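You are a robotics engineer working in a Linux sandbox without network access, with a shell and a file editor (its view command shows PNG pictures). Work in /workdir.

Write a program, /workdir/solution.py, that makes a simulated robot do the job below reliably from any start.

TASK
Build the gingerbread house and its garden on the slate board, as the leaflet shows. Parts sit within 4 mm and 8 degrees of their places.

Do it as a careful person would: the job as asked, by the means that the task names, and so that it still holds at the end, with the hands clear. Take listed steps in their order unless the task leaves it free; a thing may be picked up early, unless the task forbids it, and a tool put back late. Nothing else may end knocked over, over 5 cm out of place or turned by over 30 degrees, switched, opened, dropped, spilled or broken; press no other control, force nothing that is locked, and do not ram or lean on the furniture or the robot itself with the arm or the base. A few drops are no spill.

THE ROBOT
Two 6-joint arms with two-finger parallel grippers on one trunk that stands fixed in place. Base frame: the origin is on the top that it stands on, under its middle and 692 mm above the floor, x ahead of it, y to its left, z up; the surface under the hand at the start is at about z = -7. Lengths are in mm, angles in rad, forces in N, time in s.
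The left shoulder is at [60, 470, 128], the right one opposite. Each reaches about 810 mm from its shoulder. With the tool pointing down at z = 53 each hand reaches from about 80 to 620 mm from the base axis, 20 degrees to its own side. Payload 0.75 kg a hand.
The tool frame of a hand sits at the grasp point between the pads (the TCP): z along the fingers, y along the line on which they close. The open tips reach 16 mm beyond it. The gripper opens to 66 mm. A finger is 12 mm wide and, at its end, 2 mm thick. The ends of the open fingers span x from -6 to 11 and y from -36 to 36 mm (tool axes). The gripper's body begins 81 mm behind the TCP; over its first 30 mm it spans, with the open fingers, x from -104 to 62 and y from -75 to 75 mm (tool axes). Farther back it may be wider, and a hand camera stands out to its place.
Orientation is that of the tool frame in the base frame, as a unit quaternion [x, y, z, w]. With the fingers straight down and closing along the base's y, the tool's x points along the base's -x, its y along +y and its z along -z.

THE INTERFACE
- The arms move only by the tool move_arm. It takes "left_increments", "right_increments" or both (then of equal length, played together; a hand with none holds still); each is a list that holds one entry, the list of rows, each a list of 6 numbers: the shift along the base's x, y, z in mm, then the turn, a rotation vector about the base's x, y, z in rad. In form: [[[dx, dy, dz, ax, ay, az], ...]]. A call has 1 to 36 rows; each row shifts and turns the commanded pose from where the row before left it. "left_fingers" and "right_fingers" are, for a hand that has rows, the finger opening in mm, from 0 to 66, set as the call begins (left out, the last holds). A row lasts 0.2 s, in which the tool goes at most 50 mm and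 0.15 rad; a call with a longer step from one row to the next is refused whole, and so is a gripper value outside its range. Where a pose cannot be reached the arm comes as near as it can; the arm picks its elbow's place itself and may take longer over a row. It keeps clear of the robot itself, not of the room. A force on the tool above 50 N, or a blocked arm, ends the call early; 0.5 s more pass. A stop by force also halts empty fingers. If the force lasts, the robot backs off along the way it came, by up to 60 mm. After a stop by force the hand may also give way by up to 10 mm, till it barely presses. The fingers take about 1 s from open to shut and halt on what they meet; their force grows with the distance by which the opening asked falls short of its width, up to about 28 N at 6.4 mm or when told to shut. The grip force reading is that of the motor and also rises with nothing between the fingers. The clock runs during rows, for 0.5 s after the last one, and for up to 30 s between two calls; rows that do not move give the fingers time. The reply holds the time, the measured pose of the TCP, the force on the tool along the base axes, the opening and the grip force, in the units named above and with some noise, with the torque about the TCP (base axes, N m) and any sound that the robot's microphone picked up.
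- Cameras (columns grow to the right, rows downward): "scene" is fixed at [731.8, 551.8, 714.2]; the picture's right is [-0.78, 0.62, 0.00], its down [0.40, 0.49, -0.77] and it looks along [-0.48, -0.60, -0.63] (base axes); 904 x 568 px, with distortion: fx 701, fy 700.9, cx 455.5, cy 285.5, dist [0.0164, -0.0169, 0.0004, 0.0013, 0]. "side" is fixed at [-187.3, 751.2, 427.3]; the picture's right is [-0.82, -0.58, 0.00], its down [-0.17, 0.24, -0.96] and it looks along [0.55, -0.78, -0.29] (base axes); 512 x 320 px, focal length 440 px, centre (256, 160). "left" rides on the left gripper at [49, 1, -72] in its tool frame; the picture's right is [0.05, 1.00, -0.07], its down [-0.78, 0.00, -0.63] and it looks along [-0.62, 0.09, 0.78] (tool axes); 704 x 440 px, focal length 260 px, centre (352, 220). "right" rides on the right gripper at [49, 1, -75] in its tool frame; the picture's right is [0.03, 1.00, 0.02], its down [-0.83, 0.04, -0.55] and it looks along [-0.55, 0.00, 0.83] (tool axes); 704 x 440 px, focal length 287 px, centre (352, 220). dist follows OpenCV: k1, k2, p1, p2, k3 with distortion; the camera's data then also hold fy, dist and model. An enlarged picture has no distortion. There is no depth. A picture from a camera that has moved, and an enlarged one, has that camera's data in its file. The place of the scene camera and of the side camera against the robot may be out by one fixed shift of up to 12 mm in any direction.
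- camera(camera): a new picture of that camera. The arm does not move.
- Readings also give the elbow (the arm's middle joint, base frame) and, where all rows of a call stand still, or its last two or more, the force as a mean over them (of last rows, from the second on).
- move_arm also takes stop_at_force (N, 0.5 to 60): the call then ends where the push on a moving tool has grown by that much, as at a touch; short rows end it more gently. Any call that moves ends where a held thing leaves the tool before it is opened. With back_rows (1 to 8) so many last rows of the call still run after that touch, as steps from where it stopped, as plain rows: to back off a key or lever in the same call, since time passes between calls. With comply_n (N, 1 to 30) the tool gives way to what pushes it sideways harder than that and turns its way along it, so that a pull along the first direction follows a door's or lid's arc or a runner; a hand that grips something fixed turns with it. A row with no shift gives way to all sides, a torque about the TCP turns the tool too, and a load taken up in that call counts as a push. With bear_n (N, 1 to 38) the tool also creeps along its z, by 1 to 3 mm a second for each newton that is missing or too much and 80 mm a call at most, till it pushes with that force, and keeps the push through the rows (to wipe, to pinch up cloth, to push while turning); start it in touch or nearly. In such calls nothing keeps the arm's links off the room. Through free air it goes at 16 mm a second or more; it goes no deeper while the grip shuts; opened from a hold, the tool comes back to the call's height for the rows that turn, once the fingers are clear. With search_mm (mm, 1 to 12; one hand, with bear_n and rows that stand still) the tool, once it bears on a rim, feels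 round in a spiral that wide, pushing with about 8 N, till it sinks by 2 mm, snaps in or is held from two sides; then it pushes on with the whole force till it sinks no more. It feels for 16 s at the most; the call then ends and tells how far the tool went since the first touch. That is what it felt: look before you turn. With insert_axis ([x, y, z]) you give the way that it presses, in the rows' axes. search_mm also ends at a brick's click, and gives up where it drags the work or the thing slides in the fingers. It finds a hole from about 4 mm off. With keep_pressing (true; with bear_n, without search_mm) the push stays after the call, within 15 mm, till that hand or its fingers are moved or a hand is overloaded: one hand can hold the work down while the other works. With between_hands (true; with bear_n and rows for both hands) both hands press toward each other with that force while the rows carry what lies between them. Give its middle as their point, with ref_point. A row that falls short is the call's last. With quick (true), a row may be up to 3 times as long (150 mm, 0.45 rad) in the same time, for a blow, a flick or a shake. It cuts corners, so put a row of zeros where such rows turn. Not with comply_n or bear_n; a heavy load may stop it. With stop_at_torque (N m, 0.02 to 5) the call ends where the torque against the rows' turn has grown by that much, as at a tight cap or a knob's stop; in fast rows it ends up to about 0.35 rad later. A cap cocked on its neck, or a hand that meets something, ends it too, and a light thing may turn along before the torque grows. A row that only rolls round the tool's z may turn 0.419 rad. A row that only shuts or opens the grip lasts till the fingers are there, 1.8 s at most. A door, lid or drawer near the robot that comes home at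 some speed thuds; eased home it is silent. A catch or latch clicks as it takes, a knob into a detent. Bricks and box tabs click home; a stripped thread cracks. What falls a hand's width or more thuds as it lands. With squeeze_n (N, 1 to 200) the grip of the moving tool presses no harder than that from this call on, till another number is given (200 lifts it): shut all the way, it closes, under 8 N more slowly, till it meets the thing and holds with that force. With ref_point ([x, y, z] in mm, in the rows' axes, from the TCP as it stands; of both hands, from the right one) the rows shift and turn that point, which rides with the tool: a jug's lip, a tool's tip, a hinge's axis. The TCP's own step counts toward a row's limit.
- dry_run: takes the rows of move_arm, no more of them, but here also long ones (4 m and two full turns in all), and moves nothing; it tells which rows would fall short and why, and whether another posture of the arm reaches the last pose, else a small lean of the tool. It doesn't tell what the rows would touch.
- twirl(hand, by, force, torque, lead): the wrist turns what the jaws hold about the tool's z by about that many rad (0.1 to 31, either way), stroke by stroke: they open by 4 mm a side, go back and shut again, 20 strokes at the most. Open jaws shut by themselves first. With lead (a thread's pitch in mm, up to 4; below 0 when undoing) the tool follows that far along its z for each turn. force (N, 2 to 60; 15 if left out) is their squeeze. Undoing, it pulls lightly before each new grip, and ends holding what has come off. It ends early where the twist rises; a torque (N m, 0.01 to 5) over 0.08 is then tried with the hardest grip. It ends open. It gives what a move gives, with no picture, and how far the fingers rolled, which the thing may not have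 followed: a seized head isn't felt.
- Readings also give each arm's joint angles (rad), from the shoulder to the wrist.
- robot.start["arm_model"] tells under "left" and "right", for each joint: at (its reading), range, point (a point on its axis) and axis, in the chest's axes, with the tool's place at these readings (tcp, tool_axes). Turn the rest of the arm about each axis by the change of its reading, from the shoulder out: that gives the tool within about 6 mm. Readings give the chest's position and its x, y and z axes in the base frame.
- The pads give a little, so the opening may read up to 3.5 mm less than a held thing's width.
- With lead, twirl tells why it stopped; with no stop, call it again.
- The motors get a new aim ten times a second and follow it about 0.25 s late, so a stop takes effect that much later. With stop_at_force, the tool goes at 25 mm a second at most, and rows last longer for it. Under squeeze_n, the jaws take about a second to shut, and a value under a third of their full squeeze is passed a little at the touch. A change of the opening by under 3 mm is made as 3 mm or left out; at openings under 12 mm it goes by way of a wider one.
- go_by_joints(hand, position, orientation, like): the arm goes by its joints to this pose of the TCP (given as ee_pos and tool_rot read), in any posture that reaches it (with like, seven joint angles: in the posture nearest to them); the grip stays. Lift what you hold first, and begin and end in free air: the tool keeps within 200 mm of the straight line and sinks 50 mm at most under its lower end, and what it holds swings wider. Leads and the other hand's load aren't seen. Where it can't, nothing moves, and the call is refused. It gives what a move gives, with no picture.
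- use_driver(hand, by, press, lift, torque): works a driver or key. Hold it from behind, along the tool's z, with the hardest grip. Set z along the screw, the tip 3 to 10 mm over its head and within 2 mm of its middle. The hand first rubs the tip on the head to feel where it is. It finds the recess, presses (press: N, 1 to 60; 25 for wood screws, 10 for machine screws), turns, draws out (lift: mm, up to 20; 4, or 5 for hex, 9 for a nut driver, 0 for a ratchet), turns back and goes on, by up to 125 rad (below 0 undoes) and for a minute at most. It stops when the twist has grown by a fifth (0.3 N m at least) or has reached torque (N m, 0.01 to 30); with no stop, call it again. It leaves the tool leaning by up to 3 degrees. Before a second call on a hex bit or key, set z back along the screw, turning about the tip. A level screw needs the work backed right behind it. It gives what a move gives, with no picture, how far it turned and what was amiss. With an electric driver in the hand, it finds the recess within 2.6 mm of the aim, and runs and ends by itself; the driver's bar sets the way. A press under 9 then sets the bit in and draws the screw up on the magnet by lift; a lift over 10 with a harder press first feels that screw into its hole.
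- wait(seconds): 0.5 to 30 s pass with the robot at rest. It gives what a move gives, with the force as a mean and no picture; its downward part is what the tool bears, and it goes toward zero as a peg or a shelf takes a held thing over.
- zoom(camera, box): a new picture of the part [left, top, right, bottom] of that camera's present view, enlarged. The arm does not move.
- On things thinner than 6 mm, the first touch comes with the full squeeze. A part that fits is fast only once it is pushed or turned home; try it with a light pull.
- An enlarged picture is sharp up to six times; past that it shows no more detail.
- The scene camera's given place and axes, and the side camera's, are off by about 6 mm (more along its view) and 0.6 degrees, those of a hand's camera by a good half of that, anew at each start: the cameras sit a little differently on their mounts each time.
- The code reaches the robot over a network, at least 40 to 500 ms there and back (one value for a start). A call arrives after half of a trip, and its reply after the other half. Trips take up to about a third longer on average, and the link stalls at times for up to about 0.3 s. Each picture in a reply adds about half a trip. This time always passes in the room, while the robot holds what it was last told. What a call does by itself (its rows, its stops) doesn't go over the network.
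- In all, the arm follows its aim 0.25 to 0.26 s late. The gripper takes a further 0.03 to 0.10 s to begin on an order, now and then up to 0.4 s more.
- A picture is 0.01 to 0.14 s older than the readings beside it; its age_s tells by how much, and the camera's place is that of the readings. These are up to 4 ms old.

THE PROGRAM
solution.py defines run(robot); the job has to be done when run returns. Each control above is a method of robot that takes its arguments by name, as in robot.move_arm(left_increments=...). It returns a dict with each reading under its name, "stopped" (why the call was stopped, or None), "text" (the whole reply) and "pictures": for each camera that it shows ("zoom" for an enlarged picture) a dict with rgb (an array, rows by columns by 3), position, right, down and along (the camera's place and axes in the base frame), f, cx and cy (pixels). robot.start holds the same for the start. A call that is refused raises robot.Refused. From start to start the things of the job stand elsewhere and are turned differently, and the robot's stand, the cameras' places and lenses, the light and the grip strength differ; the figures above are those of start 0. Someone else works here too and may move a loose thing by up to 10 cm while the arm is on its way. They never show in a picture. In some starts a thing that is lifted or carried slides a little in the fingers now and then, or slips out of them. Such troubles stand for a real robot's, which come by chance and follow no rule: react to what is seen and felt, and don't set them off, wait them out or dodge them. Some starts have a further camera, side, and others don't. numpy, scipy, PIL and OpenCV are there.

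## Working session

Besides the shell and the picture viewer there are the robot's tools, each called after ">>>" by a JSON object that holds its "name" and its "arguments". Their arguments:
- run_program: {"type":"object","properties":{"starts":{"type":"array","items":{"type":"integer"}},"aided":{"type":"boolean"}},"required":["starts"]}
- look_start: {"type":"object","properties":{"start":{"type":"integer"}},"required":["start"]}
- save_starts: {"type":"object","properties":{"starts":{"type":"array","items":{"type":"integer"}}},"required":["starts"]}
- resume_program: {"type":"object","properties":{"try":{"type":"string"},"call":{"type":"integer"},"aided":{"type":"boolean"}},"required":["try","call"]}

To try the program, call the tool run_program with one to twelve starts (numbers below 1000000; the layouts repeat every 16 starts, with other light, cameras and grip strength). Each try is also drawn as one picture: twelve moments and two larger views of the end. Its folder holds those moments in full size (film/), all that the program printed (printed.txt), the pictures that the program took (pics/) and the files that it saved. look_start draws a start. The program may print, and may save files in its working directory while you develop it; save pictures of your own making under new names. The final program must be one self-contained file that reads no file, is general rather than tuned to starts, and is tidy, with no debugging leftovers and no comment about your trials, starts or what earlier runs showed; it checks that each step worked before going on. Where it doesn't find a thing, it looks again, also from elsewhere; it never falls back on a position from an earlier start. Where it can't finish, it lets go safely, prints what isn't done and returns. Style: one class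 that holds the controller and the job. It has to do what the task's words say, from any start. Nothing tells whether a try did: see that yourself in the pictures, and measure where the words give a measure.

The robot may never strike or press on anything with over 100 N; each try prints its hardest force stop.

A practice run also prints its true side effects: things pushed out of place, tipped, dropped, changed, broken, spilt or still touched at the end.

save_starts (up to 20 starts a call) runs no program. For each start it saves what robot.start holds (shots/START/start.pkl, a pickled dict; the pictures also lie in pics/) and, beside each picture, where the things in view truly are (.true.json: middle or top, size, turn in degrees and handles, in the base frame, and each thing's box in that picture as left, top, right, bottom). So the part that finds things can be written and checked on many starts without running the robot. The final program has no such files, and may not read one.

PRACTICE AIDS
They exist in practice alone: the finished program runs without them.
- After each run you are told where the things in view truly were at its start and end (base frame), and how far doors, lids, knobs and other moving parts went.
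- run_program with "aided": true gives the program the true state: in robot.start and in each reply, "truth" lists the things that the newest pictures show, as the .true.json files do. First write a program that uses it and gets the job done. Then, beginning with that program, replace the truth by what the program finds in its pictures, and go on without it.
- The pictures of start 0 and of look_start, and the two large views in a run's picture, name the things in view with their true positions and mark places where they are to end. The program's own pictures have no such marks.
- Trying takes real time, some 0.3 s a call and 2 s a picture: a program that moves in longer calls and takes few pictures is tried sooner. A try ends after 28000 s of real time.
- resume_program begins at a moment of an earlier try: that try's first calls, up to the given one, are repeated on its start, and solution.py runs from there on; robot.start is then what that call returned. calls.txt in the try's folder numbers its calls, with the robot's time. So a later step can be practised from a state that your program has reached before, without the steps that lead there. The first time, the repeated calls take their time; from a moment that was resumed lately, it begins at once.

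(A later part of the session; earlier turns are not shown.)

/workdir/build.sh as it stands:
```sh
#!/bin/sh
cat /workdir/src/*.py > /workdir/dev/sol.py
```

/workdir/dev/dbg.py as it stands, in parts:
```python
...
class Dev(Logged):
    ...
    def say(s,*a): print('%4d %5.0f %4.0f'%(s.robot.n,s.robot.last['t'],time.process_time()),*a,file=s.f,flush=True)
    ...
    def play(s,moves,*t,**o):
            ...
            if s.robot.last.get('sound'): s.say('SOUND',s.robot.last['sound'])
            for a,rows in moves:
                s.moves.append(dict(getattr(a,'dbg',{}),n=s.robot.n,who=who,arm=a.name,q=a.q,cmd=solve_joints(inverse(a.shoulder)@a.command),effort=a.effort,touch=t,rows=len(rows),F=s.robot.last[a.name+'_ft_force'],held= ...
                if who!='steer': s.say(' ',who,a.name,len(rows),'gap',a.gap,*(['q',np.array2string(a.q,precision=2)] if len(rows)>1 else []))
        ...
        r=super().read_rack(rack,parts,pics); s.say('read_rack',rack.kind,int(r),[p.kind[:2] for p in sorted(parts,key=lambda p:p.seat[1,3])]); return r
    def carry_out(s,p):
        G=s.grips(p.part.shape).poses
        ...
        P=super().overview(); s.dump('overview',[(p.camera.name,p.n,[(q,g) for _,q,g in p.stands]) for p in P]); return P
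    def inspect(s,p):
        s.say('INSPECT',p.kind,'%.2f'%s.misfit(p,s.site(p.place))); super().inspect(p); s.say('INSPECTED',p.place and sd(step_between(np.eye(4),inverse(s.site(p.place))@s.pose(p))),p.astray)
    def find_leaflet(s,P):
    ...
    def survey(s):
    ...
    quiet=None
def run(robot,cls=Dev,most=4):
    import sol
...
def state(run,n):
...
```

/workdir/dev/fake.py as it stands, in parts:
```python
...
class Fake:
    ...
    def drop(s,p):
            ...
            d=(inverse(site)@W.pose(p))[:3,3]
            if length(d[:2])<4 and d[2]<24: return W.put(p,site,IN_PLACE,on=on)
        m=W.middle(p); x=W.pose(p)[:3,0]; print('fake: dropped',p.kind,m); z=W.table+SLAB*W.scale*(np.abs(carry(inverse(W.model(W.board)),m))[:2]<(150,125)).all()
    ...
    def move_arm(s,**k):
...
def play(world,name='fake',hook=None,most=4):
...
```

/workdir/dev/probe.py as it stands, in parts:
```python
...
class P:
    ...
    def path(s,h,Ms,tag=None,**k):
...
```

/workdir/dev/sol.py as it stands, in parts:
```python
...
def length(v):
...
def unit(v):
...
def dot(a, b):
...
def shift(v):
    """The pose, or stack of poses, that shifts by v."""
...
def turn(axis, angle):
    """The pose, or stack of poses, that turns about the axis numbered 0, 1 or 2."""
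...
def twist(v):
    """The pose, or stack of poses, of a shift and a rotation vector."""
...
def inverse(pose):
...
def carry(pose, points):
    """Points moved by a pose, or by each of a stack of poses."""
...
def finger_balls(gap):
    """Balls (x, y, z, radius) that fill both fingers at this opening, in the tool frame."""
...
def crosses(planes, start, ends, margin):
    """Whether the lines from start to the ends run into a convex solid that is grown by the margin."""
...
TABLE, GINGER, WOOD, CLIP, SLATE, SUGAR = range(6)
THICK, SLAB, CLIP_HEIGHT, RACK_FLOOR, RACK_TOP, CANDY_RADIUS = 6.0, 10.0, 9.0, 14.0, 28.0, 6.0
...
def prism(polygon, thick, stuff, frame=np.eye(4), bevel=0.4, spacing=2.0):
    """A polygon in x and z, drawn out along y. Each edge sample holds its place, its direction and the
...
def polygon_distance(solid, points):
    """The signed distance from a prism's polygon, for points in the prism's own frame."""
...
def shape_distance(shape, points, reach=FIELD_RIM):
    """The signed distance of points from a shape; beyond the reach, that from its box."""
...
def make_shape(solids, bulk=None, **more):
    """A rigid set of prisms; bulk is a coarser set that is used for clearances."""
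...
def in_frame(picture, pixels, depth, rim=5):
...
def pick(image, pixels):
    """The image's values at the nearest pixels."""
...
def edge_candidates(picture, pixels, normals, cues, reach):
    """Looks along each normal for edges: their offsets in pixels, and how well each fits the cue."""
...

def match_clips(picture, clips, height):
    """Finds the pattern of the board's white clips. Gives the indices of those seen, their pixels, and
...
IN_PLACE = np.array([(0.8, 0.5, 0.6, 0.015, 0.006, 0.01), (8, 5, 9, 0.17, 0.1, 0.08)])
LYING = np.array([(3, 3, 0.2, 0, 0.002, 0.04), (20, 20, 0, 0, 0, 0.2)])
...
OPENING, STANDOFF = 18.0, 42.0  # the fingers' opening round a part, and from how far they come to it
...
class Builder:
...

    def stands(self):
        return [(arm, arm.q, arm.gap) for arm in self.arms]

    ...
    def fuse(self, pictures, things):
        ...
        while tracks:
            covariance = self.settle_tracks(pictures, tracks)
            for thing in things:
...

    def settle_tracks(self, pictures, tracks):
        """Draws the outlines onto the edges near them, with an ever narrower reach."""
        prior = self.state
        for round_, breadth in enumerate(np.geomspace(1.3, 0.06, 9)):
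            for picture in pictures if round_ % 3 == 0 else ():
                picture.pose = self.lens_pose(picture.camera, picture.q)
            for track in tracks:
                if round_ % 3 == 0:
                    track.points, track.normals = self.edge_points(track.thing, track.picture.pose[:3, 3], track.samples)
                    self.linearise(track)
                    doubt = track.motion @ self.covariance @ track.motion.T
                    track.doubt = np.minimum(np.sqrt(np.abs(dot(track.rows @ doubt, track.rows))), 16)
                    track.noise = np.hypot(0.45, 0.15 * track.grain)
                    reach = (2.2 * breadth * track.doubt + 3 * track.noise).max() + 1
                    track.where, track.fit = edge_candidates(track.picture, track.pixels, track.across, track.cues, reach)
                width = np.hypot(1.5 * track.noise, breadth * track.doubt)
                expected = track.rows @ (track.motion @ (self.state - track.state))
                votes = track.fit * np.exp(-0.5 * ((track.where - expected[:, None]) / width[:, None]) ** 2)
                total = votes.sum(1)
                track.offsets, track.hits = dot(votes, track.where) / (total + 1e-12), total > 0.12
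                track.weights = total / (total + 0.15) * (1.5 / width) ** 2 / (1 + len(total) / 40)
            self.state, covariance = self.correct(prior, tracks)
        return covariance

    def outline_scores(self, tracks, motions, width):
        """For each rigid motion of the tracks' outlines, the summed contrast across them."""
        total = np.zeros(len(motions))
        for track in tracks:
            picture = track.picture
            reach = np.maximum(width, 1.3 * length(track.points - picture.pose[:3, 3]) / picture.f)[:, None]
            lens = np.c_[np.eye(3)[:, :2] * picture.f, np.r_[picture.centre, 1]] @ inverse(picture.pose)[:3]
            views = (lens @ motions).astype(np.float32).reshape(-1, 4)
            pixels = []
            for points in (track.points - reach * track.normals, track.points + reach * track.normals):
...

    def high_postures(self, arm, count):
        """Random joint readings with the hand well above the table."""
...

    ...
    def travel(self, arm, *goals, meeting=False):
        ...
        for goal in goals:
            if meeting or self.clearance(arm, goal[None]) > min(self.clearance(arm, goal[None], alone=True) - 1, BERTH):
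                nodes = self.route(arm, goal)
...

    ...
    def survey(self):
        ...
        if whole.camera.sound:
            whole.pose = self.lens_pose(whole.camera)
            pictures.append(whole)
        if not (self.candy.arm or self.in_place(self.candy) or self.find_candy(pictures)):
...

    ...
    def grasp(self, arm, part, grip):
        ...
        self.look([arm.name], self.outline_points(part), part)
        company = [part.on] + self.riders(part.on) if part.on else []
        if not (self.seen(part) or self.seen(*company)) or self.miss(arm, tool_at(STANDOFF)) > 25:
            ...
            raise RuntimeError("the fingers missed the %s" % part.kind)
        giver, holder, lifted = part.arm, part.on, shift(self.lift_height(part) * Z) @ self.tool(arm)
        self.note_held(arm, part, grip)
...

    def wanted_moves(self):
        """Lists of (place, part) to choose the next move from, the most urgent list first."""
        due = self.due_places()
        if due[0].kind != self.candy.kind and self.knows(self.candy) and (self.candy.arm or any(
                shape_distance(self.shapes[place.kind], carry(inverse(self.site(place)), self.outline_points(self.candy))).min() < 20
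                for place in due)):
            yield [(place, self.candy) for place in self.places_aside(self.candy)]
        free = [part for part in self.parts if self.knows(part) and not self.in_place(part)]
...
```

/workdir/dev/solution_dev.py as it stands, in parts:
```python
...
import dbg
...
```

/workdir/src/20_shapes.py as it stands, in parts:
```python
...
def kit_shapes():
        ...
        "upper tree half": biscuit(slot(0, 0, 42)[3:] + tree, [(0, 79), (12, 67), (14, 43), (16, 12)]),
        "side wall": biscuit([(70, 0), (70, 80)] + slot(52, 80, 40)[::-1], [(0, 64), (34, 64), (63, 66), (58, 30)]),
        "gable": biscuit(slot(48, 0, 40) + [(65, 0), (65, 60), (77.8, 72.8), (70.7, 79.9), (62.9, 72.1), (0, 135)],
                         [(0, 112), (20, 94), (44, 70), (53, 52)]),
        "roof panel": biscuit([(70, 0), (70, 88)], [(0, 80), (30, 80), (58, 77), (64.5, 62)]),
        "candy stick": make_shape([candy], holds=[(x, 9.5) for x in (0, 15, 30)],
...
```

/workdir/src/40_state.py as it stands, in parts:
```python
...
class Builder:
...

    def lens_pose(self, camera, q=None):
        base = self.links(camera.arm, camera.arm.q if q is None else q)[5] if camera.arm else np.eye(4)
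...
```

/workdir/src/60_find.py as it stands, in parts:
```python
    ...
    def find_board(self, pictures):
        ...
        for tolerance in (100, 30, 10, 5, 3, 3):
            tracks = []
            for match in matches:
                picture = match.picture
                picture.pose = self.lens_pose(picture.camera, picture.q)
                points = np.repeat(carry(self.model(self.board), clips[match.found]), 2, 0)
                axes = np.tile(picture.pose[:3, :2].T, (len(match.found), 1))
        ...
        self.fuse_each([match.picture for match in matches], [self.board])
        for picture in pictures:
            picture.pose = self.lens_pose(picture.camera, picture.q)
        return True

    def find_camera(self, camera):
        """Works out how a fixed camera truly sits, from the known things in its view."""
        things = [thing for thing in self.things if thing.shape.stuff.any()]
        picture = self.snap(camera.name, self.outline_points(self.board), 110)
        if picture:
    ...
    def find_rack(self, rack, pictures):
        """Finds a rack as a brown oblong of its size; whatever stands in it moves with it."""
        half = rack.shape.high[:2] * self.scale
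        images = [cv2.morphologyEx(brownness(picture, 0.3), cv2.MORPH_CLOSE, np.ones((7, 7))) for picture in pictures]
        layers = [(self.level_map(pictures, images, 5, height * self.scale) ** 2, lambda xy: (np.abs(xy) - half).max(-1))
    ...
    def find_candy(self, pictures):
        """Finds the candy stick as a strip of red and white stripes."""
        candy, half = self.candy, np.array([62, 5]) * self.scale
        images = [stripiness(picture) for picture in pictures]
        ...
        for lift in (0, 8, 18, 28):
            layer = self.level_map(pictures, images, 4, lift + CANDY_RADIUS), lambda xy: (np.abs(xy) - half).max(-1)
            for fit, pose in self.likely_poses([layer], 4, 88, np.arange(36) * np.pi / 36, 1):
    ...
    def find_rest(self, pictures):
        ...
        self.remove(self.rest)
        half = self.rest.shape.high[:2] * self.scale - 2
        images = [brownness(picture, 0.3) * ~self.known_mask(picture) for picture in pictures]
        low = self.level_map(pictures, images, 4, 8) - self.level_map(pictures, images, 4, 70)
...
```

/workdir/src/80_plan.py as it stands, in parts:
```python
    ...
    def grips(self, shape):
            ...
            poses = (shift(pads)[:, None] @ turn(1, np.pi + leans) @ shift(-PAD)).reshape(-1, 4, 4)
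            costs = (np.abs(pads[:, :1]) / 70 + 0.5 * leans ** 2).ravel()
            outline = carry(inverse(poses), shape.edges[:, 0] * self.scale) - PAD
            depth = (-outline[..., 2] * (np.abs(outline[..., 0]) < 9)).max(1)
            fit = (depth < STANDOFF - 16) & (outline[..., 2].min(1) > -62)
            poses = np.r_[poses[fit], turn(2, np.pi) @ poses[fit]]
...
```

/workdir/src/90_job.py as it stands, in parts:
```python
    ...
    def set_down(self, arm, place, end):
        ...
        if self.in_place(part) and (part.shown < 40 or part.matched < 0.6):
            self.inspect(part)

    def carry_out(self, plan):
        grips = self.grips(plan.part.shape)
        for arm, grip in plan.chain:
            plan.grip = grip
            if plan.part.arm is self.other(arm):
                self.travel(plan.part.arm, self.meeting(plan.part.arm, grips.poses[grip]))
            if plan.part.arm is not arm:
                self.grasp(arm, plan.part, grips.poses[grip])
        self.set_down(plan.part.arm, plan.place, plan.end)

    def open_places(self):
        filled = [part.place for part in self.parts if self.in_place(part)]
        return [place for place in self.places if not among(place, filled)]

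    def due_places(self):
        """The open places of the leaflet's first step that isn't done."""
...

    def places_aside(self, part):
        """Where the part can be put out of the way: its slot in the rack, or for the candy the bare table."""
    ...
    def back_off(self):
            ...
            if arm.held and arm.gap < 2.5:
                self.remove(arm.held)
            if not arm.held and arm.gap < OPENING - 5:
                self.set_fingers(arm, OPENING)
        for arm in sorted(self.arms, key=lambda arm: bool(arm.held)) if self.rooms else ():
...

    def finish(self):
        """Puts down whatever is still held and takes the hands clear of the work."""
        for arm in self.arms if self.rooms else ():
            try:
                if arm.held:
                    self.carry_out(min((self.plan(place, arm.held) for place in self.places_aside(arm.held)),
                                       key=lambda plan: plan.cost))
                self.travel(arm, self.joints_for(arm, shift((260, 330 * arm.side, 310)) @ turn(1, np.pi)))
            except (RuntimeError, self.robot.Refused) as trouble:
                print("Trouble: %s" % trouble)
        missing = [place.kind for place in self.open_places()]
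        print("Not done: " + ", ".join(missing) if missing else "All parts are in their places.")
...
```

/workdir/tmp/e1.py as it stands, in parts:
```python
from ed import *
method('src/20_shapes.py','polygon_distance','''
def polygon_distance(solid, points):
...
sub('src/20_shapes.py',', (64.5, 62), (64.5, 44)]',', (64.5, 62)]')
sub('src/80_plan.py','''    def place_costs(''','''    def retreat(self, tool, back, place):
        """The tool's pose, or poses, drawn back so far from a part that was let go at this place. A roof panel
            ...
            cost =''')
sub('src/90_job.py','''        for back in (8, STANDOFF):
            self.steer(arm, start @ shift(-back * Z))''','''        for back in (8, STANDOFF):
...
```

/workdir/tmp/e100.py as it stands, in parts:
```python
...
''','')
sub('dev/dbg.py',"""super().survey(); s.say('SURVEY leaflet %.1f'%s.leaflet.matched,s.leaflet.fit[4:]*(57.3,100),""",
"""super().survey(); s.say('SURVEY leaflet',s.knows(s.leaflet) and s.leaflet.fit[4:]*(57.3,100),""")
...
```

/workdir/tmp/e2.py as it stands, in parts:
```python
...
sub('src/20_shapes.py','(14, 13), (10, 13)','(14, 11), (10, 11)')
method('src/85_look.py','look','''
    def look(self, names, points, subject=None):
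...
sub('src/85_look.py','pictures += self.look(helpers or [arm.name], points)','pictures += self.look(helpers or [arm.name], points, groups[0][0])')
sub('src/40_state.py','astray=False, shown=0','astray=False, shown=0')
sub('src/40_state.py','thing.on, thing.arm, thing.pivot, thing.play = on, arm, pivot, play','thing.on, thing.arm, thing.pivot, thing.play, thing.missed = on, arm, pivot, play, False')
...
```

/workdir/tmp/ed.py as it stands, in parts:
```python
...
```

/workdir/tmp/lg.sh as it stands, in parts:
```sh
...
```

```bash
cd /workdir && cat > tmp/e101.py <<'EOF'
from ed import *
J='src/90_job.py'; L='src/85_look.py'
sub('src/20_shapes.py','''slot(52, 80, 40)[::-1], [(0, 64), (34, 64), (63, 66), (58, 30)]),''','''slot(52, 80, 40)[::-1],
                             [(0, 59), (0, 64), (34, 62), (63, 66), (58, 30)]),''')
sub('src/20_shapes.py','[(0, 80), (30, 80), (58, 77), (64.5, 62)]','[(0, 71), (0, 80), (30, 80), (58, 77), (64.5, 62)]')
sub('src/80_plan.py','''            costs = (np.abs(pads[:, :1]) / 70 + 0.5 * leans ** 2).ravel()
''','')
sub('src/80_plan.py','''            fit = (depth <''','''            costs = (np.abs(pads[:, :1]) / 70 + 0.5 * leans ** 2).ravel() + np.exp(-depth / 12)
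            fit = (depth <''')
method(L,'inspect','''
    def inspect(self, part, place):
        """Looks afresh from two sides whether the part is at this place, and how it sits there."""
        site, pictures = self.site(place), []
        self.note_placed(part, place)
        self.loosen(part.index, 2 * IN_PLACE[0])
        arm = min(self.arms, key=lambda arm: (bool(arm.held), length(self.tool(arm)[:3, 3] - site[:3, 3])))
        points = self.outline_points(part)
        if sum(self.examine(arm, points, site[:3, 1], [[part]], self.cameras, pictures) for _ in range(2)):
            part.astray, part.missed = self.misfit(part, site) > TOLERATED, False
        else:
            self.remove(part)

    def seek(self, part):
        """Looks for a lost biscuit in its slot and in the places that are open to it."""
        for place in [part.slot] + [place for place in self.due_places() if place.kind == part.kind]:
            if not self.knows(part):
                self.inspect(part, place)
        if not self.knows(part):
            self.surveyed = False
            raise RuntimeError("a %s is lost" % part.kind)
''')
sub(J,'self.inspect(part)\n\n    def carry_out','self.inspect(part, place)\n\n    def carry_out')
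method(J,'carry_out','''
    def carry_out(self, plan):
        """Takes a part from hand to hand and to its place. A grip that gives trouble is less liked from then on."""
        part, grips = plan.part, self.grips(plan.part.shape)
        try:
            for arm, grip in plan.chain:
                if part.arm is self.other(arm):
                    self.travel(part.arm, self.meeting(part.arm, grips.poses[grip]))
                if part.arm is not arm:
                    self.grasp(arm, part, grips.poses[grip])
            self.set_down(arm, plan.place, plan.end)
        except RuntimeError:
            grips.costs[grip] += 0.4
            raise
''')
method(J,'places_aside','''
    def bare_spots(self, part):
        """Poses of the part on the bare table, the nearest first."""
        spots = twist(self.random.uniform((120, -480, 0, 0, 0, -np.pi), (480, 480, 0, 0, 0, np.pi), (300, 6)))
        spots = [spot for spot in shift(self.table * Z) @ spots
                 if self.room_at(carry(spot, part.shape.rim[:, :3])).min() > 45 and self.gap_around(part, spot) > 35]
        return sorted(spots, key=lambda spot: length(spot[:3, 3] - self.middle(part)))

    def places_aside(self, part):
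        """Where the part can be put out of the way: its slot in the rack, or for the candy the bare table."""
        if part is not self.candy:
            return [part.slot]
        return [Record(kind="table", on=None, pose=spot, gates=(), play=LYING) for spot in self.bare_spots(part)[:4]]
''')
method(J,'build','''
    def advance(self):
        """Looks again at whatever is in doubt, and then makes the next move."""
        if not self.surveyed or (self.knows(self.candy) and self.candy.missed and not self.candy.on):
            self.survey()
        for part in self.doubtful():
            self.inspect(part, part.place)
        for part in self.parts:
            if part is not self.candy and not self.knows(part):
                self.seek(part)
        if self.open_places():
            self.reviewed = False
            self.carry_out(self.next_plan())
        elif not self.reviewed:
            self.review()

    def attempt(self, action, *arguments):
        """Runs the action, and tells whether it went without trouble."""
        try:
            action(*arguments)
        except (RuntimeError, ValueError, self.robot.Refused) as trouble:
            print("Trouble: %s" % trouble)
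            return False
        return True

    def build(self):
        """Works through the leaflet; after a trouble it backs off and goes on from what it then finds."""
        calm, patience = True, 18
        for _ in range(60):
            calm = (calm or self.attempt(self.back_off)) and self.attempt(self.advance)
            if not calm:
                patience -= 1 if self.surveyed else 3
            if patience <= 0 or (self.reviewed and not self.open_places() and not self.doubtful()):
                break
        if not calm:
            self.attempt(self.back_off)

    def put_aside(self, arm):
        """Sets the held part down out of the way, by sight."""
        plan = min((self.plan(place, arm.held) for place in self.places_aside(arm.held)), key=lambda plan: plan.cost)
        if np.isfinite(plan.cost):
            self.carry_out(plan)

    def let_go(self, arm):
        """Sets the held part down on the bare table, by touch."""
        part = arm.held
        tools = np.array(self.bare_spots(part)) @ inverse(self.pose(part)) @ self.tool(arm)
        tool = tools[self.strain(arm, np.array([tools, shift(40 * Z) @ tools]), finger_balls(OPENING)).argmin()]
        self.approach(arm, [shift(40 * Z) @ tool, tool])
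        self.lower(arm, lambda level: shift(level * Z) @ tool, 40, 0)
        self.remove(part)
        self.withdraw(arm, part)

    def park(self, arm):
        home = self.joints_for(arm, shift((260, 330 * arm.side, 310)) @ turn(1, np.pi))
        self.travel(arm, home, *self.high_postures(arm, 6))
''')
method(J,'finish','''
    def finish(self):
        """Puts down whatever is still held, takes the hands clear of the work and tells what isn't done."""
        for action, arm in itertools.product((self.put_aside, self.let_go), self.arms):
            if arm.held and not self.attempt(action, arm):
                self.attempt(self.back_off)
        for arm in self.arms if self.rooms else ():
            self.attempt(self.park, arm)
        missing = [place.kind for place in self.open_places()]
        print("Not done: " + ", ".join(missing) if missing else "All parts are in their places.")
''')
D='dev/dbg.py'
sub(D,"""    def inspect(s,p):
        s.say('INSPECT',p.kind,'%.2f'%s.misfit(p,s.site(p.place))); super().inspect(p);""","""    def inspect(s,p,pl):
        s.say('INSPECT',p.kind,pl.kind,s.knows(p) and '%.2f'%s.misfit(p,s.site(pl))); super().inspect(p,pl);""")
sub(D,"""            for a,rows in moves:
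""","""            for a in s.arms:
                now=(a.held,a.gap,s.robot.last.get(a.name+'_grip_force',0)); was=getattr(a,'was',now); a.was=now
                if a.held and was[0] is a.held and (abs(was[1]-now[1])>.35 or abs(was[2]-now[2])>2.5): s.say('GRIP',a.held.kind,who,was[1:],now[1:],'z %.0f'%(s.pose(a.held)[2,3]-s.table))
            for a,rows in moves:
""")
EOF
python3 tmp/e101.py && ./build.sh && awk 'length > 120 {print FILENAME":"FNR": "$0}' src/*.py
```

```text
src/20_shapes.py:180:     return make_shape([prism([(-4, 0), (150 * size, 0), (depth - 4, height)], 424 * size, TABLE, turn(2, np.pi / 2), spacing=12)])
src/30_image.py:84:     is_white = (np.minimum(green, blue) > -0.5) & (cv2.morphologyEx(is_red, cv2.MORPH_CLOSE, np.ones((19, 19))) > is_red)
src/50_see.py:38:                 hidden |= crosses(planes, eyes[5] - Y * side * gap / 2, ends[5] - Y * side * gap / 2, 1.2 if own else 2.5)
src/50_see.py:61:         bulge = np.where(crease[:, None], unit(first + second), normal) - (first + second) / (1 + dot(first, second))[:, None]
src/50_see.py:89:         for (thing, samples, crease, lit, point, normal), gap, behind in zip(drafts, np.split(gaps, cuts), np.split(stuffs, cuts)):
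src/50_see.py:126:                 picture.matched = np.concatenate([[0]] + [track.hits for track in tracks if track.picture is picture]).mean()
src/50_see.py:146:                     track.points, track.normals = self.edge_points(track.thing, track.picture.pose[:3, 3], track.samples)
src/50_see.py:152:                     track.where, track.fit = edge_candidates(track.picture, track.pixels, track.across, track.cues, reach)
src/60_find.py:109:         layers = [(self.level_map(pictures, images, 5, height * self.scale) ** 2, lambda xy: (np.abs(xy) - half).max(-1))
src/60_find.py:196:         return min((shape_distance(thing.shape, carry(inverse(self.model(thing)), centres)) - part.shape.rim[:, 3]).min()
src/60_find.py:245:         for fit, pose in self.likely_poses([(low, lambda xy: (np.abs(xy) - half).max(-1))], 4, 68, np.arange(24) * np.pi / 24, 1):
src/60_find.py:263:             of_table = np.bincount(pick(patches, pixels[in_frame(picture, pixels, depth)]), minlength=patches.max() + 1) > 25
src/60_find.py:274:         rooted = ndimage.binary_propagation(filled & (cells[..., 2] < 40), mask=ndimage.binary_dilation(filled, iterations=2))
src/70_move.py:28:             reply = self.robot.move_arm(**{key: [rows[first:first + 36].tolist()] for key, rows in padded.items()}, **options)
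src/70_move.py:165:         near = np.r_[self.joints_for(arm, np.concatenate(near)), ends - (0, 0.2, 0, 0, 0, 0), ends - (0, 0.4, 0, 0, 0, 0)]
src/70_move.py:214:         crowded = self.clearance(other, other.q[None]) < min(self.clearance(other, other.q[None], alone=True) - 1, BERTH)
src/80_plan.py:16:             apart = np.array([polygon_distance(self.hand_outline, carry(back, hands)).min(1) for back in inverse(poses)])
src/80_plan.py:39:         stages = [tools @ shift(-back * Z) for back in (0, 18, STANDOFF)] + [shift(up * Z) @ tools for up in (top / 2, top)]
src/80_plan.py:117:         heading, dip, roll, distance = self.random.uniform((-np.pi, 0.2, -np.pi, nearest), (np.pi, 1.4, np.pi, 520), (4000, 4)).T
src/80_plan.py:131:             view = Record(pose=self.lens_pose(camera, q[i]), f=camera.f * 2, centre=camera.centre * 2, size=camera.size * 2,
src/85_look.py:10:                 angles = np.radians((heading * arm.side, 180 + lean, roll * arm.side)) + self.random.normal(size=3) * 0.04
src/85_look.py:66:             part.slot = Record(kind="slot", on=rack, pose=shift(part.seat[:3, 3] * (0, 1, 1)), gates=(RACK_TOP - RACK_FLOOR,), play=IN_SLOT)
src/85_look.py:152:         return any(shape_distance(part.shape, carry(inverse(self.model(part)) @ self.model(other), other.shape.edges[:, 0])).min() < 3
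src/90_job.py:13:         self.approach(arm, [tool_at(STANDOFF), tool_at(0), shift(self.lift_height(part) * Z) @ tool_at(0)], bool(part.arm))
src/90_job.py:172:                 shape_distance(self.shapes[place.kind], carry(inverse(self.site(place)), self.outline_points(self.candy))).min() < 20
```

```bash
cd /workdir && cat > tmp/e102.py <<'EOF'
from ed import *
S,I,E,F,M,P,L,J=['src/%s.py'%n for n in '20_shapes 30_image 50_see 60_find 70_move 80_plan 85_look 90_job'.split()]
sub(S,'''    return make_shape([prism([(-4, 0), (150 * size, 0), (depth - 4, height)], 424 * size, TABLE, turn(2, np.pi / 2), spacing=12)])''',
'''    profile = [(-4, 0), (150 * size, 0), (depth - 4, height)]
    return make_shape([prism(profile, 424 * size, TABLE, turn(2, np.pi / 2), spacing=12)])''')
sub(I,'''    is_white = (np.minimum(green, blue) > -0.5) & (cv2.morphologyEx(is_red, cv2.MORPH_CLOSE, np.ones((19, 19))) > is_red)''',
'''    between = cv2.morphologyEx(is_red, cv2.MORPH_CLOSE, np.ones((19, 19))) > is_red
    is_white = between & (np.minimum(green, blue) > -0.5)''')
sub(I,'''def match_clips(''','''def oblong(half):
    """The function that gives the signed distance of points (x, y) from an oblong with these half sides."""
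    return lambda points: (np.abs(points) - half).max(-1)


def match_clips(''')
sub(E,'''                hidden |= crosses(planes, eyes[5] - Y * side * gap / 2, ends[5] - Y * side * gap / 2, 1.2 if own else 2.5)''',
'''                aside = Y * side * gap / 2
                hidden |= crosses(planes, eyes[5] - aside, ends[5] - aside, 1.2 if own else 2.5)''')
sub(E,'''        bulge = np.where(crease[:, None], unit(first + second), normal) - (first + second) / (1 + dot(first, second))[:, None]''',
'''        corner = (first + second) / (1 + dot(first, second))[:, None]
        bulge = np.where(crease[:, None], unit(corner), normal) - corner''')
sub(E,'''        for (thing, samples, crease, lit, point, normal), gap, behind in zip(drafts, np.split(gaps, cuts), np.split(stuffs, cuts)):
''','''        for draft, gap, behind in zip(drafts, np.split(gaps, cuts), np.split(stuffs, cuts)):
            thing, samples, crease, lit, point, normal = draft
''')
sub(E,'''                picture.matched = np.concatenate([[0]] + [track.hits for track in tracks if track.picture is picture]).mean()''',
'''                hits = [track.hits for track in tracks if track.picture is picture]
                picture.matched = np.concatenate([[0]] + hits).mean()''')
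method(E,'settle_tracks','''
    def settle_tracks(self, pictures, tracks):
        """Draws the outlines onto the edges near them, with an ever narrower reach."""
        prior = self.state
        for breadths in np.geomspace(1.3, 0.06, 9).reshape(3, 3):
            self.locate(pictures)
            for track in tracks:
                self.gather_edges(track, breadths[0])
            for breadth in breadths:
                for track in tracks:
                    self.weigh_edges(track, breadth)
                self.state, covariance = self.correct(prior, tracks)
        return covariance

    def gather_edges(self, track, breadth):
        """Collects the picture's edges near the track, as far out as the doubt about its place calls for."""
        track.points, track.normals = self.edge_points(track.thing, track.picture.pose[:3, 3], track.samples)
        self.linearise(track)
        doubt = track.motion @ self.covariance @ track.motion.T
        track.doubt = np.minimum(np.sqrt(np.abs(dot(track.rows @ doubt, track.rows))), 16)
        track.noise = np.hypot(0.45, 0.15 * track.grain)
        reach = (2.2 * breadth * track.doubt + 3 * track.noise).max() + 1
        track.where, track.fit = edge_candidates(track.picture, track.pixels, track.across, track.cues, reach)

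    def weigh_edges(self, track, breadth):
        """Lets those edges vote, by their nearness, for the offset of each of the track's points."""
        width = np.hypot(1.5 * track.noise, breadth * track.doubt)
        expected = track.rows @ (track.motion @ (self.state - track.state))
        votes = track.fit * np.exp(-0.5 * ((track.where - expected[:, None]) / width[:, None]) ** 2)
        total = votes.sum(1)
        track.offsets, track.hits = dot(votes, track.where) / (total + 1e-12), total > 0.12
        track.weights = total / (total + 0.15) * (1.5 / width) ** 2 / (1 + len(total) / 40)
''')
sub(E,'''    def stands(self):
''','''    def locate(self, pictures):
        """Brings the poses from which the pictures were taken up to date with the state."""
        for picture in pictures:
            picture.pose = self.lens_pose(picture.camera, picture.q)

    def stands(self):
''')
sub(E,'''        for picture in pictures:
            picture.pose = self.lens_pose(picture.camera, picture.q)
        tracks = [track for''','''        self.locate(pictures)
        tracks = [track for''')
sub(E,'''        for picture in pictures:
            picture.pose = self.lens_pose(picture.camera, picture.q)
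        return tracks''','''        self.locate(pictures)
        return tracks''')
sub(F,'''            tracks = []
            for match in matches:
                picture = match.picture
                picture.pose = self.lens_pose(picture.camera, picture.q)
''','''            tracks = []
            self.locate(pictures)
            for match in matches:
                picture = match.picture
''')
sub(F,'''        for picture in pictures:
            picture.pose = self.lens_pose(picture.camera, picture.q)
        return True''','''        self.locate(pictures)
        return True''')
sub(L,'''            whole.pose = self.lens_pose(whole.camera)
''','''            self.locate([whole])
''')
sub(F,'''        half = rack.shape.high[:2] * self.scale
''','''        section = oblong(rack.shape.high[:2] * self.scale)
''')
sub(F,'''** 2, lambda xy: (np.abs(xy) - half).max(-1))
                  for height in (3, RACK_TOP)]''','''** 2, section) for height in (3, RACK_TOP)]''')
sub(F,'''candy, half = self.candy, np.array([62, 5]) * self.scale''','''candy, section = self.candy, oblong(np.array([62, 5]) * self.scale)''')
sub(F,'''lift + CANDY_RADIUS), lambda xy: (np.abs(xy) - half).max(-1)''','''lift + CANDY_RADIUS), section''')
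sub(F,'''        half = self.rest.shape.high[:2] * self.scale - 2
''','''        section = oblong(self.rest.shape.high[:2] * self.scale - 2)
''')
sub(F,'''[(low, lambda xy: (np.abs(xy) - half).max(-1))]''','''[(low, section)]''')
sub(F,'''        return min((shape_distance(thing.shape, carry(inverse(self.model(thing)), centres)) - part.shape.rim[:, 3]).min()
''','''        return min((self.distances(thing, centres) - part.shape.rim[:, 3]).min()
''')
sub('src/40_state.py','''    def lens_pose(''','''    def distances(self, thing, points):
        """How far points in the base frame are from the thing."""
        return shape_distance(thing.shape, carry(inverse(self.model(thing)), points))

    def lens_pose(''')
sub(L,'''        things = [thing for thing in self.things if thing.shape.stuff.any()
                  and shape_distance(thing.shape, carry(inverse(self.model(thing)), points)).min() < 60]''',
'''        things = [thing for thing in self.things
                  if thing.shape.stuff.any() and self.distances(thing, points).min() < 60]''')
sub(L,'''        return any(shape_distance(part.shape, carry(inverse(self.model(part)) @ self.model(other), other.shape.edges[:, 0])).min() < 3
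                   for other in later)''','''        return any(self.distances(part, carry(self.model(other), other.shape.edges[:, 0])).min() < 3 for other in later)''')
sub(F,'''            of_table = np.bincount(pick(patches, pixels[in_frame(picture, pixels, depth)]), minlength=patches.max() + 1) > 25''',
'''            beside_things = pick(patches, pixels[in_frame(picture, pixels, depth)])
            of_table = np.bincount(beside_things, minlength=patches.max() + 1) > 25''')
sub(F,'''        rooted = ndimage.binary_propagation(filled & (cells[..., 2] < 40), mask=ndimage.binary_dilation(filled, iterations=2))''',
'''        joined = ndimage.binary_dilation(filled, iterations=2)
        rooted = ndimage.binary_propagation(filled & (cells[..., 2] < 40), mask=joined)''')
sub(M,'''            reply = self.robot.move_arm(**{key: [rows[first:first + 36].tolist()] for key, rows in padded.items()}, **options)''',
'''            batch = {key: [rows[first:first + 36].tolist()] for key, rows in padded.items()}
            reply = self.robot.move_arm(**batch, **options)''')
sub(M,'''        near = np.r_[self.joints_for(arm, np.concatenate(near)), ends - (0, 0.2, 0, 0, 0, 0), ends - (0, 0.4, 0, 0, 0, 0)]''',
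'''        raised = [ends - (0, angle, 0, 0, 0, 0) for angle in (0.2, 0.4)]
        near = np.concatenate([self.joints_for(arm, np.concatenate(near))] + raised)''')
sub(M,'''        crowded = self.clearance(other, other.q[None]) < min(self.clearance(other, other.q[None], alone=True) - 1, BERTH)''',
'''        crowded = self.crowded(other, other.q)''')
sub(M,'''            if meeting or self.clearance(arm, goal[None]) > min(self.clearance(arm, goal[None], alone=True) - 1, BERTH):''',
'''            if meeting or not self.crowded(arm, goal):''')
sub(M,'''    def high_postures(''','''    def crowded(self, arm, q):
        """Whether the other arm leaves this one too little room at these joint readings."""
        return self.clearance(arm, q[None])[0] < min(self.clearance(arm, q[None], alone=True)[0] - 1, BERTH)

    def high_postures(''')
sub(P,'''            apart = np.array([polygon_distance(self.hand_outline, carry(back, hands)).min(1) for back in inverse(poses)])''',
'''            apart = np.min([polygon_distance(self.hand_outline, carry(back, hands)) for back in inverse(poses)], -1)''')
sub(P,'''        stages = [tools @ shift(-back * Z) for back in (0, 18, STANDOFF)] + [shift(up * Z) @ tools for up in (top / 2, top)]''',
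'''        stages = [tools @ shift(-back * Z) for back in (0, 18, STANDOFF)]
        stages += [shift(up * Z) @ tools for up in (top / 2, top)]''')
sub(P,'''        heading, dip, roll, distance = self.random.uniform((-np.pi, 0.2, -np.pi, nearest), (np.pi, 1.4, np.pi, 520), (4000, 4)).T''',
'''        heading, dip, roll, distance = self.random.uniform((-np.pi, 0.2, -np.pi, nearest),
                                                           (np.pi, 1.4, np.pi, 520), (4000, 4)).T''')
sub(P,'''centre=camera.centre * 2, size=camera.size * 2,
                          stands=''','''centre=camera.centre * 2,
                          size=camera.size * 2, stands=''')
sub(L,'''np.radians((heading * arm.side, 180 + lean, roll * arm.side)) + self.random.normal(size=3) * 0.04''',
'''self.random.normal(np.radians((heading * arm.side, 180 + lean, roll * arm.side)), 0.04)''')
sub(L,'''pose=shift(part.seat[:3, 3] * (0, 1, 1)), gates=(RACK_TOP - RACK_FLOOR,), play=IN_SLOT)''','''pose=shift(part.seat[:3, 3] * (0, 1, 1)),
                               gates=(RACK_TOP - RACK_FLOOR,), play=IN_SLOT)''')
sub(J,'''        self.approach(arm, [tool_at(STANDOFF), tool_at(0), shift(self.lift_height(part) * Z) @ tool_at(0)], bool(part.arm))''',
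'''        giver, holder, lift = part.arm, part.on, shift(self.lift_height(part) * Z)
        self.approach(arm, [tool_at(STANDOFF), tool_at(0), lift @ tool_at(0)], meeting=bool(giver))''')
sub(J,'''        company = [part.on] + self.riders(part.on) if part.on else []''','''        company = [holder] + self.riders(holder) if holder else []''')
sub(J,'''        giver, holder, lifted = part.arm, part.on, shift(self.lift_height(part) * Z) @ self.tool(arm)''','''        lifted = lift @ self.tool(arm)''')
sub(J,'''        if due[0].kind != self.candy.kind and self.knows(self.candy) and (self.candy.arm or any(
                shape_distance(self.shapes[place.kind], carry(inverse(self.site(place)), self.outline_points(self.candy))).min() < 20
                for place in due)):
''','''        if any(self.candy_hinders(place) for place in due):
''')
sub(J,'''    def wanted_moves(self):''','''    def candy_hinders(self, place):
        """Whether the candy stick lies at another part's place, or takes up a hand when that place is due."""
        if place.kind == self.candy.kind or not self.knows(self.candy):
            return False
        points = carry(inverse(self.site(place)), self.outline_points(self.candy))
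        return bool(self.candy.arm) or shape_distance(self.shapes[place.kind], points).min() < 20

    def wanted_moves(self):''')
EOF
python3 tmp/e102.py && ./build.sh && awk 'length > 120 {print FILENAME":"FNR": "$0}' src/*.py
cat > tmp/f1.py <<'EOF'
import sys; sys.path[:0]=['/workdir/dev']
from fake import *
mode=sys.argv[1]
def hook(F):
    W=F.W
    for a in W.arms:
        p=a.held
        if not p: F.k=getattr(F,'k',0); continue
        F.k=getattr(F,'k',0)+1
        if mode=='slot' and F.k==3 and not getattr(F,'did',0): F.did=1; F.drop(p); a.gap=0.; F.stop='the held thing left the tool'
        if mode=='lie' and F.k==5 and not getattr(F,'did',0): F.did=1; F.drop(p); a.gap=0.; F.stop='the held thing left the tool'
    if mode=='slot' and F.n>130: raise KeyError('enough')
if mode=='giveup':
    def sd_(s,*a): s.surveyed=False; s.survey=lambda:None; raise RuntimeError('test')
    Builder.set_down=sd_
play(state('021_start128',45),mode,hook,most=40)
EOF
(time python3 tmp/f1.py slot) 2>&1 | tail -8 & python3 tmp/f1.py giveup 2>&1 | tail -12; wait
```

```text
    play(state('021_start128',45),mode,hook,most=40)
    ~~~~^^^^^^^^^^^^^^^^^^^^^^^^^^^^^^^^^^^^^^^^^^^^
  File "/workdir/dev/fake.py", line 92, in play
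    d='/workdir/runs/f_'+name; os.system(f'rm -rf {d}; mkdir {d}'); os.chdir(d); F=Fake(world,hook); dbg.run(F,most=most); W=F.W
                                                                                                     ~~~~~~~^^^^^^^^^^^^^
  File "/workdir/dev/dbg.py", line 122, in run
    pickle.dump(b.moves,open('moves.pkl','wb')); b.dump('end'); print('real %.0f cpu %.0f open %d'%(time.time()-b.t0,time.process_time(),len(b.open_places())))
                                                 ~~~~~~^^^^^^^
  File "/workdir/dev/dbg.py", line 52, in dump
    def dump(s,tag,extra=None): pickle.dump((s,extra),gzip.open('st_%04d_%s.gz'%(s.robot.n,tag),'wb',1))
                                ~~~~~~~~~~~^^^^^^^^^^^^^^^^^^^^^^^^^^^^^^^^^^^^^^^^^^^^^^^^^^^^^^^^^^^^^
AttributeError: Can't get local object 'sd_.<locals>.<lambda>'
53 Trouble: an arm was stopped: the held thing left the tool
KeyError('enough')
real 30 cpu 30 open 12
slot calls 131 off: ['fence', 'lower tree half', 'lower tree half', 'upper tree half', 'upper tree half', 'side wall', 'side wall', 'gable', 'gable', 'roof panel', 'roof panel', 'candy stick']

real	0m30.656s
user	0m29.907s
sys	0m0.499s
```

```bash
cd /workdir && sed -i 's/s.surveyed=False; s.survey=lambda:None; raise/raise/' tmp/f1.py && (python3 tmp/f1.py lie 2>&1 | tail -12 | cut -c1-200 & python3 tmp/f1.py giveup 2>&1 | tail -5 | cut -c1-200; wait); sh tmp/lg.sh f_slot 45 75 'PLAN|DONE|TOLD|INSPECT' | cut -c1-150; tail -22 runs/f_giveup/log.txt | cut -c1-130 | sed -n '1,4p;16,22p'
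```

```text
123 Trouble: test
fake: dropped candy stick [ 427.2 -460.8    0.2]
146 Not done: toadstool, fence, fence, lower tree half, lower tree half, upper tree half, uppe
real 42 cpu 42 open 14
giveup calls 146 off: ['toadstool', 'fence', 'fence', 'lower tree half', 'lower tree half', 'upper tree half', 'upper tree half', 'side wall', 'side wall', 'gable', 'gable', 'roof panel', 'roof panel'
fake: dropped candy stick [ 388.1 -440.8   30.4]
55 Trouble: an arm was stopped: the held thing left the tool
677 Trouble: no candy stick can be got at
762 All parts are in their places.
real 121 cpu 121 open 0
lie calls 762 off: []
53 TOLD Trouble: an arm was stopped: the held thing left the tool
54 PLAN toadstool -> toads 1.4 room 0 r0,35/0 end 0 0
 126   202   42     pressure_after r [ 0.  -0.  -2.4] left [ 0.  -0.1  0.1 -0.  -0.  -0. ] P -0.0
 127   203   42     pressure_after r [ 0.  -0.1 -2.4] left [ 0.  -0.1  0.1 -0.  -0.  -0. ] P -0.0
 128   204   42     pressure_after r [ 0.  -0.1 -2.4] left [ 0.1 -0.1  0.1 -0.  -0.  -0. ] P -0.0
 129   205   42     pressure_after r [ 0.1 -0.1 -2.4] left [ 0.1 -0.1  0.1 -0.  -0.  -0. ] P -0.0
 141   216   42     pressure_after r [ 0.1 -0.3 -2.4] left [ 0.1 -0.3  0.1 -0.  -0.  -0. ] P -0.0
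 142   217   42   set_fingers right 1 gap 20.000000000000007
 143   218   42     withdraw r [ 0. -0.  8.] left [ 0.2  0.1  0.1  0.  -0.1  0. ] P -9.6
 144   219   42     withdraw r [ 0.2  0.  34.1] left [ 0.1  0.2  0.   0.  -0.   0. ] P -9.6
 145   223   42   travel left 13 gap 20.000000000000007 q [-0.58 -0.35  1.66 -0.06  1.85 -0.65]
 146   227   42   travel right 16 gap 20.000000000000007 q [ 0.61 -0.34  1.65  0.03  1.85  0.64]
 146   227   42 TOLD Not done: toadstool, fence, fence, lower tree half, lower tree half, upper tree half, upper tree half, side w
```

```bash
cd /workdir && cat > tmp/e103.py <<'EOF'
from ed import *
sub('src/90_job.py','''                self.remove(arm.held)
''','''                self.remove(arm.held)
                self.surveyed = False
''')
EOF
python3 tmp/e103.py; ./build.sh; sed -i 's/021_start128/021_start133/' tmp/f1.py && (python3 tmp/f1.py lie 2>&1 | tail -12 | cut -c1-120 & (python3 tmp/f1.py slot 2>&1 | tail -5 | cut -c1-120;  python3 tmp/f1.py giveup 2>&1 | tail -4 | cut -c1-120); wait); sh tmp/lg.sh f_slot 45 175 'PLAN|DONE|TOLD|INSPECT' | cut -c1-150
```

```text
fake: dropped toadstool [ 317.  -314.7   37.2]
52 Trouble: an arm was stopped: the held thing left the tool
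KeyError('enough')
real 48 cpu 48 open 13
slot calls 131 off: ['toadstool', 'fence', 'fence', 'lower tree half', 'lower tree half', 'upper tree half', 'upper tree
fake: dropped toadstool [ 405.9 -428.6   17.8]
76 Not done: toadstool, fence, fence, lower tree half, lower tree half, upper tree half, uppe
real 35 cpu 34 open 14
giveup calls 76 off: ['toadstool', 'fence', 'fence', 'lower tree half', 'lower tree half', 'upper tree half', 'upper tre
fake: dropped toadstool [235.6 -55.7  62.4]
54 Trouble: an arm was stopped: the held thing left the tool
139 Trouble: a toadstool is lost
222 Trouble: a toadstool is lost
305 Trouble: a toadstool is lost
388 Trouble: a toadstool is lost
472 Trouble: a toadstool is lost
555 Trouble: a toadstool is lost
557 Not done: toadstool, fence, fence, lower tree half, lower tree half, upper tree half, uppe
real 175 cpu 175 open 14
lie calls 557 off: ['toadstool', 'fence', 'fence', 'lower tree half', 'lower tree half', 'upper tree half', 'upper tree 
52 TOLD Trouble: an arm was stopped: the held thing left the tool
83 INSPECT toadstool slot False
107 INSPECTED None False
107 INSPECT toadstool toadstool False
```

```bash
cd /workdir && sed -i 's/F.k==3/F.k==2/' tmp/f1.py && (python3 tmp/f1.py slot 2>&1 | tail -4 | cut -c1-120 & python3 dev/fake.py 021_start139 | cut -c1-150; wait); sh tmp/lg.sh f_slot 45 175 'PLAN|DONE|TOLD|INSPECT' | cut -c1-150; sh tmp/lg.sh f_139 0 999 'PLAN' | cut -c1-100; cp dev/solution_dev.py solution.py; rm -rf runs/015* runs/016* runs/017* runs/018*
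```

```text
51 Trouble: an arm was stopped: the held thing left the tool
KeyError('enough')
real 47 cpu 47 open 13
slot calls 131 off: ['toadstool', 'fence', 'fence', 'lower tree half', 'lower tree half', 'upper tree half', 'upper tree
706 All parts are in their places.
real 109 cpu 108 open 0
139 calls 706 off: []
51 TOLD Trouble: an arm was stopped: the held thing left the tool
82 INSPECT toadstool slot False
106 INSPECTED None False
106 INSPECT toadstool toadstool False
40 PLAN toadstool -> toads 1.3 room 0 r0,35/0f end 0 0
80 PLAN fence -> fence 1.4 room 0 r11,27/0 end 0 0
121 PLAN fence -> fence 1.4 room 0 r11,27/0f end 0 0
162 PLAN lower tree half -> lower 0.5 room 0 r10,66/0 end 0 0
204 PLAN lower tree half -> lower 0.6 room 0 r-9,66/-10 end 0 0
245 PLAN upper tree half -> upper 1.5 room 0 r-14,43/-20f end 0 0
310 PLAN upper tree half -> upper 2.7 room 0 r14,43/40 end 0 0
370 PLAN side wall -> side 0.4 room 0 l0,59/-10f end 0 0
412 PLAN side wall -> side 1.0 room 0 l0,64/-30f end 0 0
453 PLAN gable -> gable 0.5 room 0 l0,112/20f end 0 0
511 PLAN gable -> gable 0.6 room 0 l0,112/40 end 0 0
569 PLAN roof panel -> roof 0.3 room 0 l0,71/0f end 1 1
609 PLAN roof panel -> roof 3.0 room 0 r-58,77/-50 end 1 14
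650 PLAN candy stick -> candy 4.0 room 0 r0,9/0f end 6 0
```

```bash
cd /workdir && sh tmp/lg.sh f_slot 44 54 '.' | cut -c1-150;  sh tmp/lg.sh f_slot 82 106 'fuse' | cut -c1-150; python3 tmp/mont.py tmp/m.png 3 0.4 $(ls runs/f_slot/v008[4-9]*.jpg runs/f_slot/v0090*.jpg| head -6)
```

```text
44 travel right 12 gap 18.0 q [0.93 0.33 1.82 -0.49 1.6 -0.67]
45 fuse ri85 | na:28/0.46/0.1 lo:31/0.97/0.1 to:39/0.97/0.1 fe:60/0.92/0.1
46 grasp r [0.8 -6.5 -7.9] left [-0.1 -0. -0.5 -0.1 0. -0.] P -0.0
47 grasp r [1.4 -15.4 -18.8] left [0. 0. 0. 0. -0. -0.] P -0.0
48 settle r [0.5 -5.1 -6.1] left [0. 0. 0. 0. -0. -0.] P -0.0
49 set_fingers right 1 gap 5.328410364508917
50 set_fingers right 1 gap 5.328410364508917
51 HALT the held thing left the tool
51 TOLD Trouble: an arm was stopped: the held thing left the tool
52 set_fingers right 1 gap 18.0
53 travel left 15 gap 66.0 q [-0.84 0. 1.29 -0. 1.79 -0.85]
54 travel right 16 gap 18.0 q [0.84 0.05 1.23 0.01 1.87 0.86]
86 fuse sc76 ri98 si86 | lo:189/0.97/0.2 fe:202/0.94/0.2 na:487/0.81/0.2 to:175/0.07/0.2
90 fuse sc87 ri92 si86 | lo:266/0.98/0.1 fe:318/0.96/0.1 na:604/0.81/0.0 to:228/0.10/0.0
94 fuse sc86 ri92 si85 | lo:200/0.97/0.0 fe:308/0.96/0.0 na:524/0.79/0.0 to:194/0.06/0.0
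98 fuse sc87 ri93 si87 | lo:287/0.98/0.1 fe:358/0.96/0.1 na:563/0.81/0.1 to:222/0.11/0.1
102 fuse sc87 ri97 si86 | lo:251/0.98/0.0 fe:330/0.96/0.1 na:509/0.81/0.1 to:214/0.07/0.1
106 fuse sc87 ri93 si86 | lo:256/0.98/0.1 fe:335/0.96/0.1 na:590/0.81/0.1 to:211/0.08/0.1
```

View /workdir/tmp/m.png

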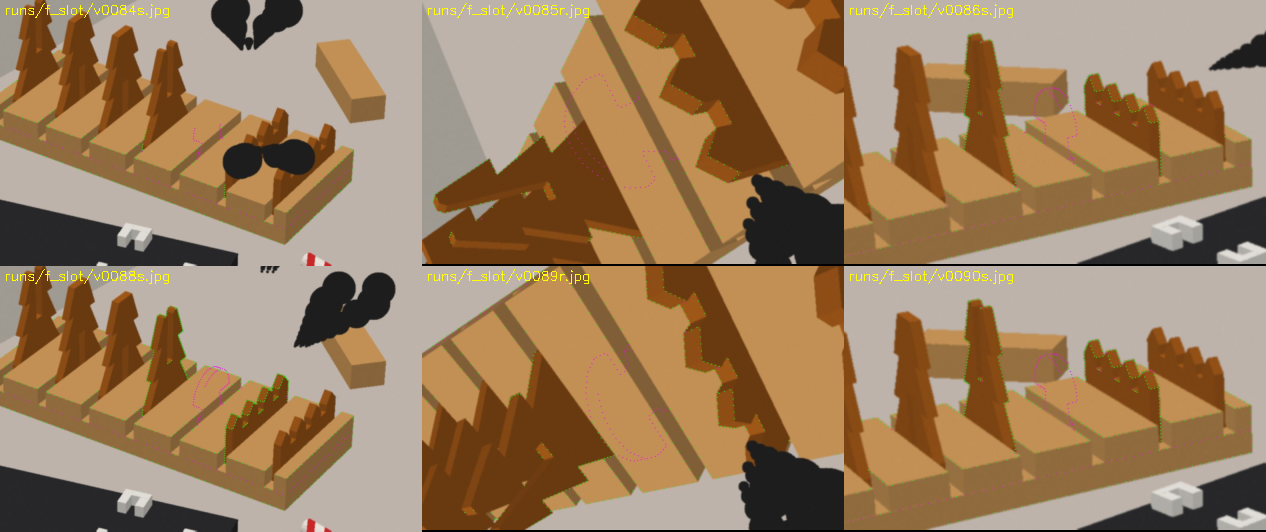

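```bash
cd /workdir && sed -i 's/if length(d\[:2\])<4 and d\[2\]<24: return W.put(p,site,IN_PLACE,on=on)/if length(d[:2]*(1 if on is W.board else .1,1))<4 and d[2]<24: return W.put(p,site@shift(d[0]*X*(on is not W.board)),IN_PLACE,on=on)/' dev/fake.py && python3 tmp/f1.py slot 2>&1 | tail -5 | cut -c1-120;  sh tmp/lg.sh f_slot 45 175 'PLAN|DONE|TOLD|INSPECT' | cut -c1-150; cat solution.py; sed -i 's/def run(robot,cls=Dev,most=4)/def run(robot,cls=Dev,most=7)/' dev/dbg.py
```

```text
51 Trouble: an arm was stopped: the held thing left the tool
KeyError('enough')
real 41 cpu 41 open 13
slot calls 131 off: ['fence', 'fence', 'lower tree half', 'lower tree half', 'upper tree half', 'upper tree half', 'side
51 TOLD Trouble: an arm was stopped: the held thing left the tool
82 INSPECT toadstool slot False
90 INSPECTED [17.7 -0.1 -0.2 -0.2 -0.1 -0.] True
90 PLAN toadstool -> toads 0.7 room 0 r0,35/30 end 0 0
129 DONE toadstool [-0.2 -0.3 -1.3 -0. -0. -0.] misfit 0.33
129 PLAN fence -> fence 1.4 room 0 r11,26/0 end 0 0
import sys; sys.path.insert(0,'/workdir/dev')
import dbg
def run(robot): dbg.run(robot)
```

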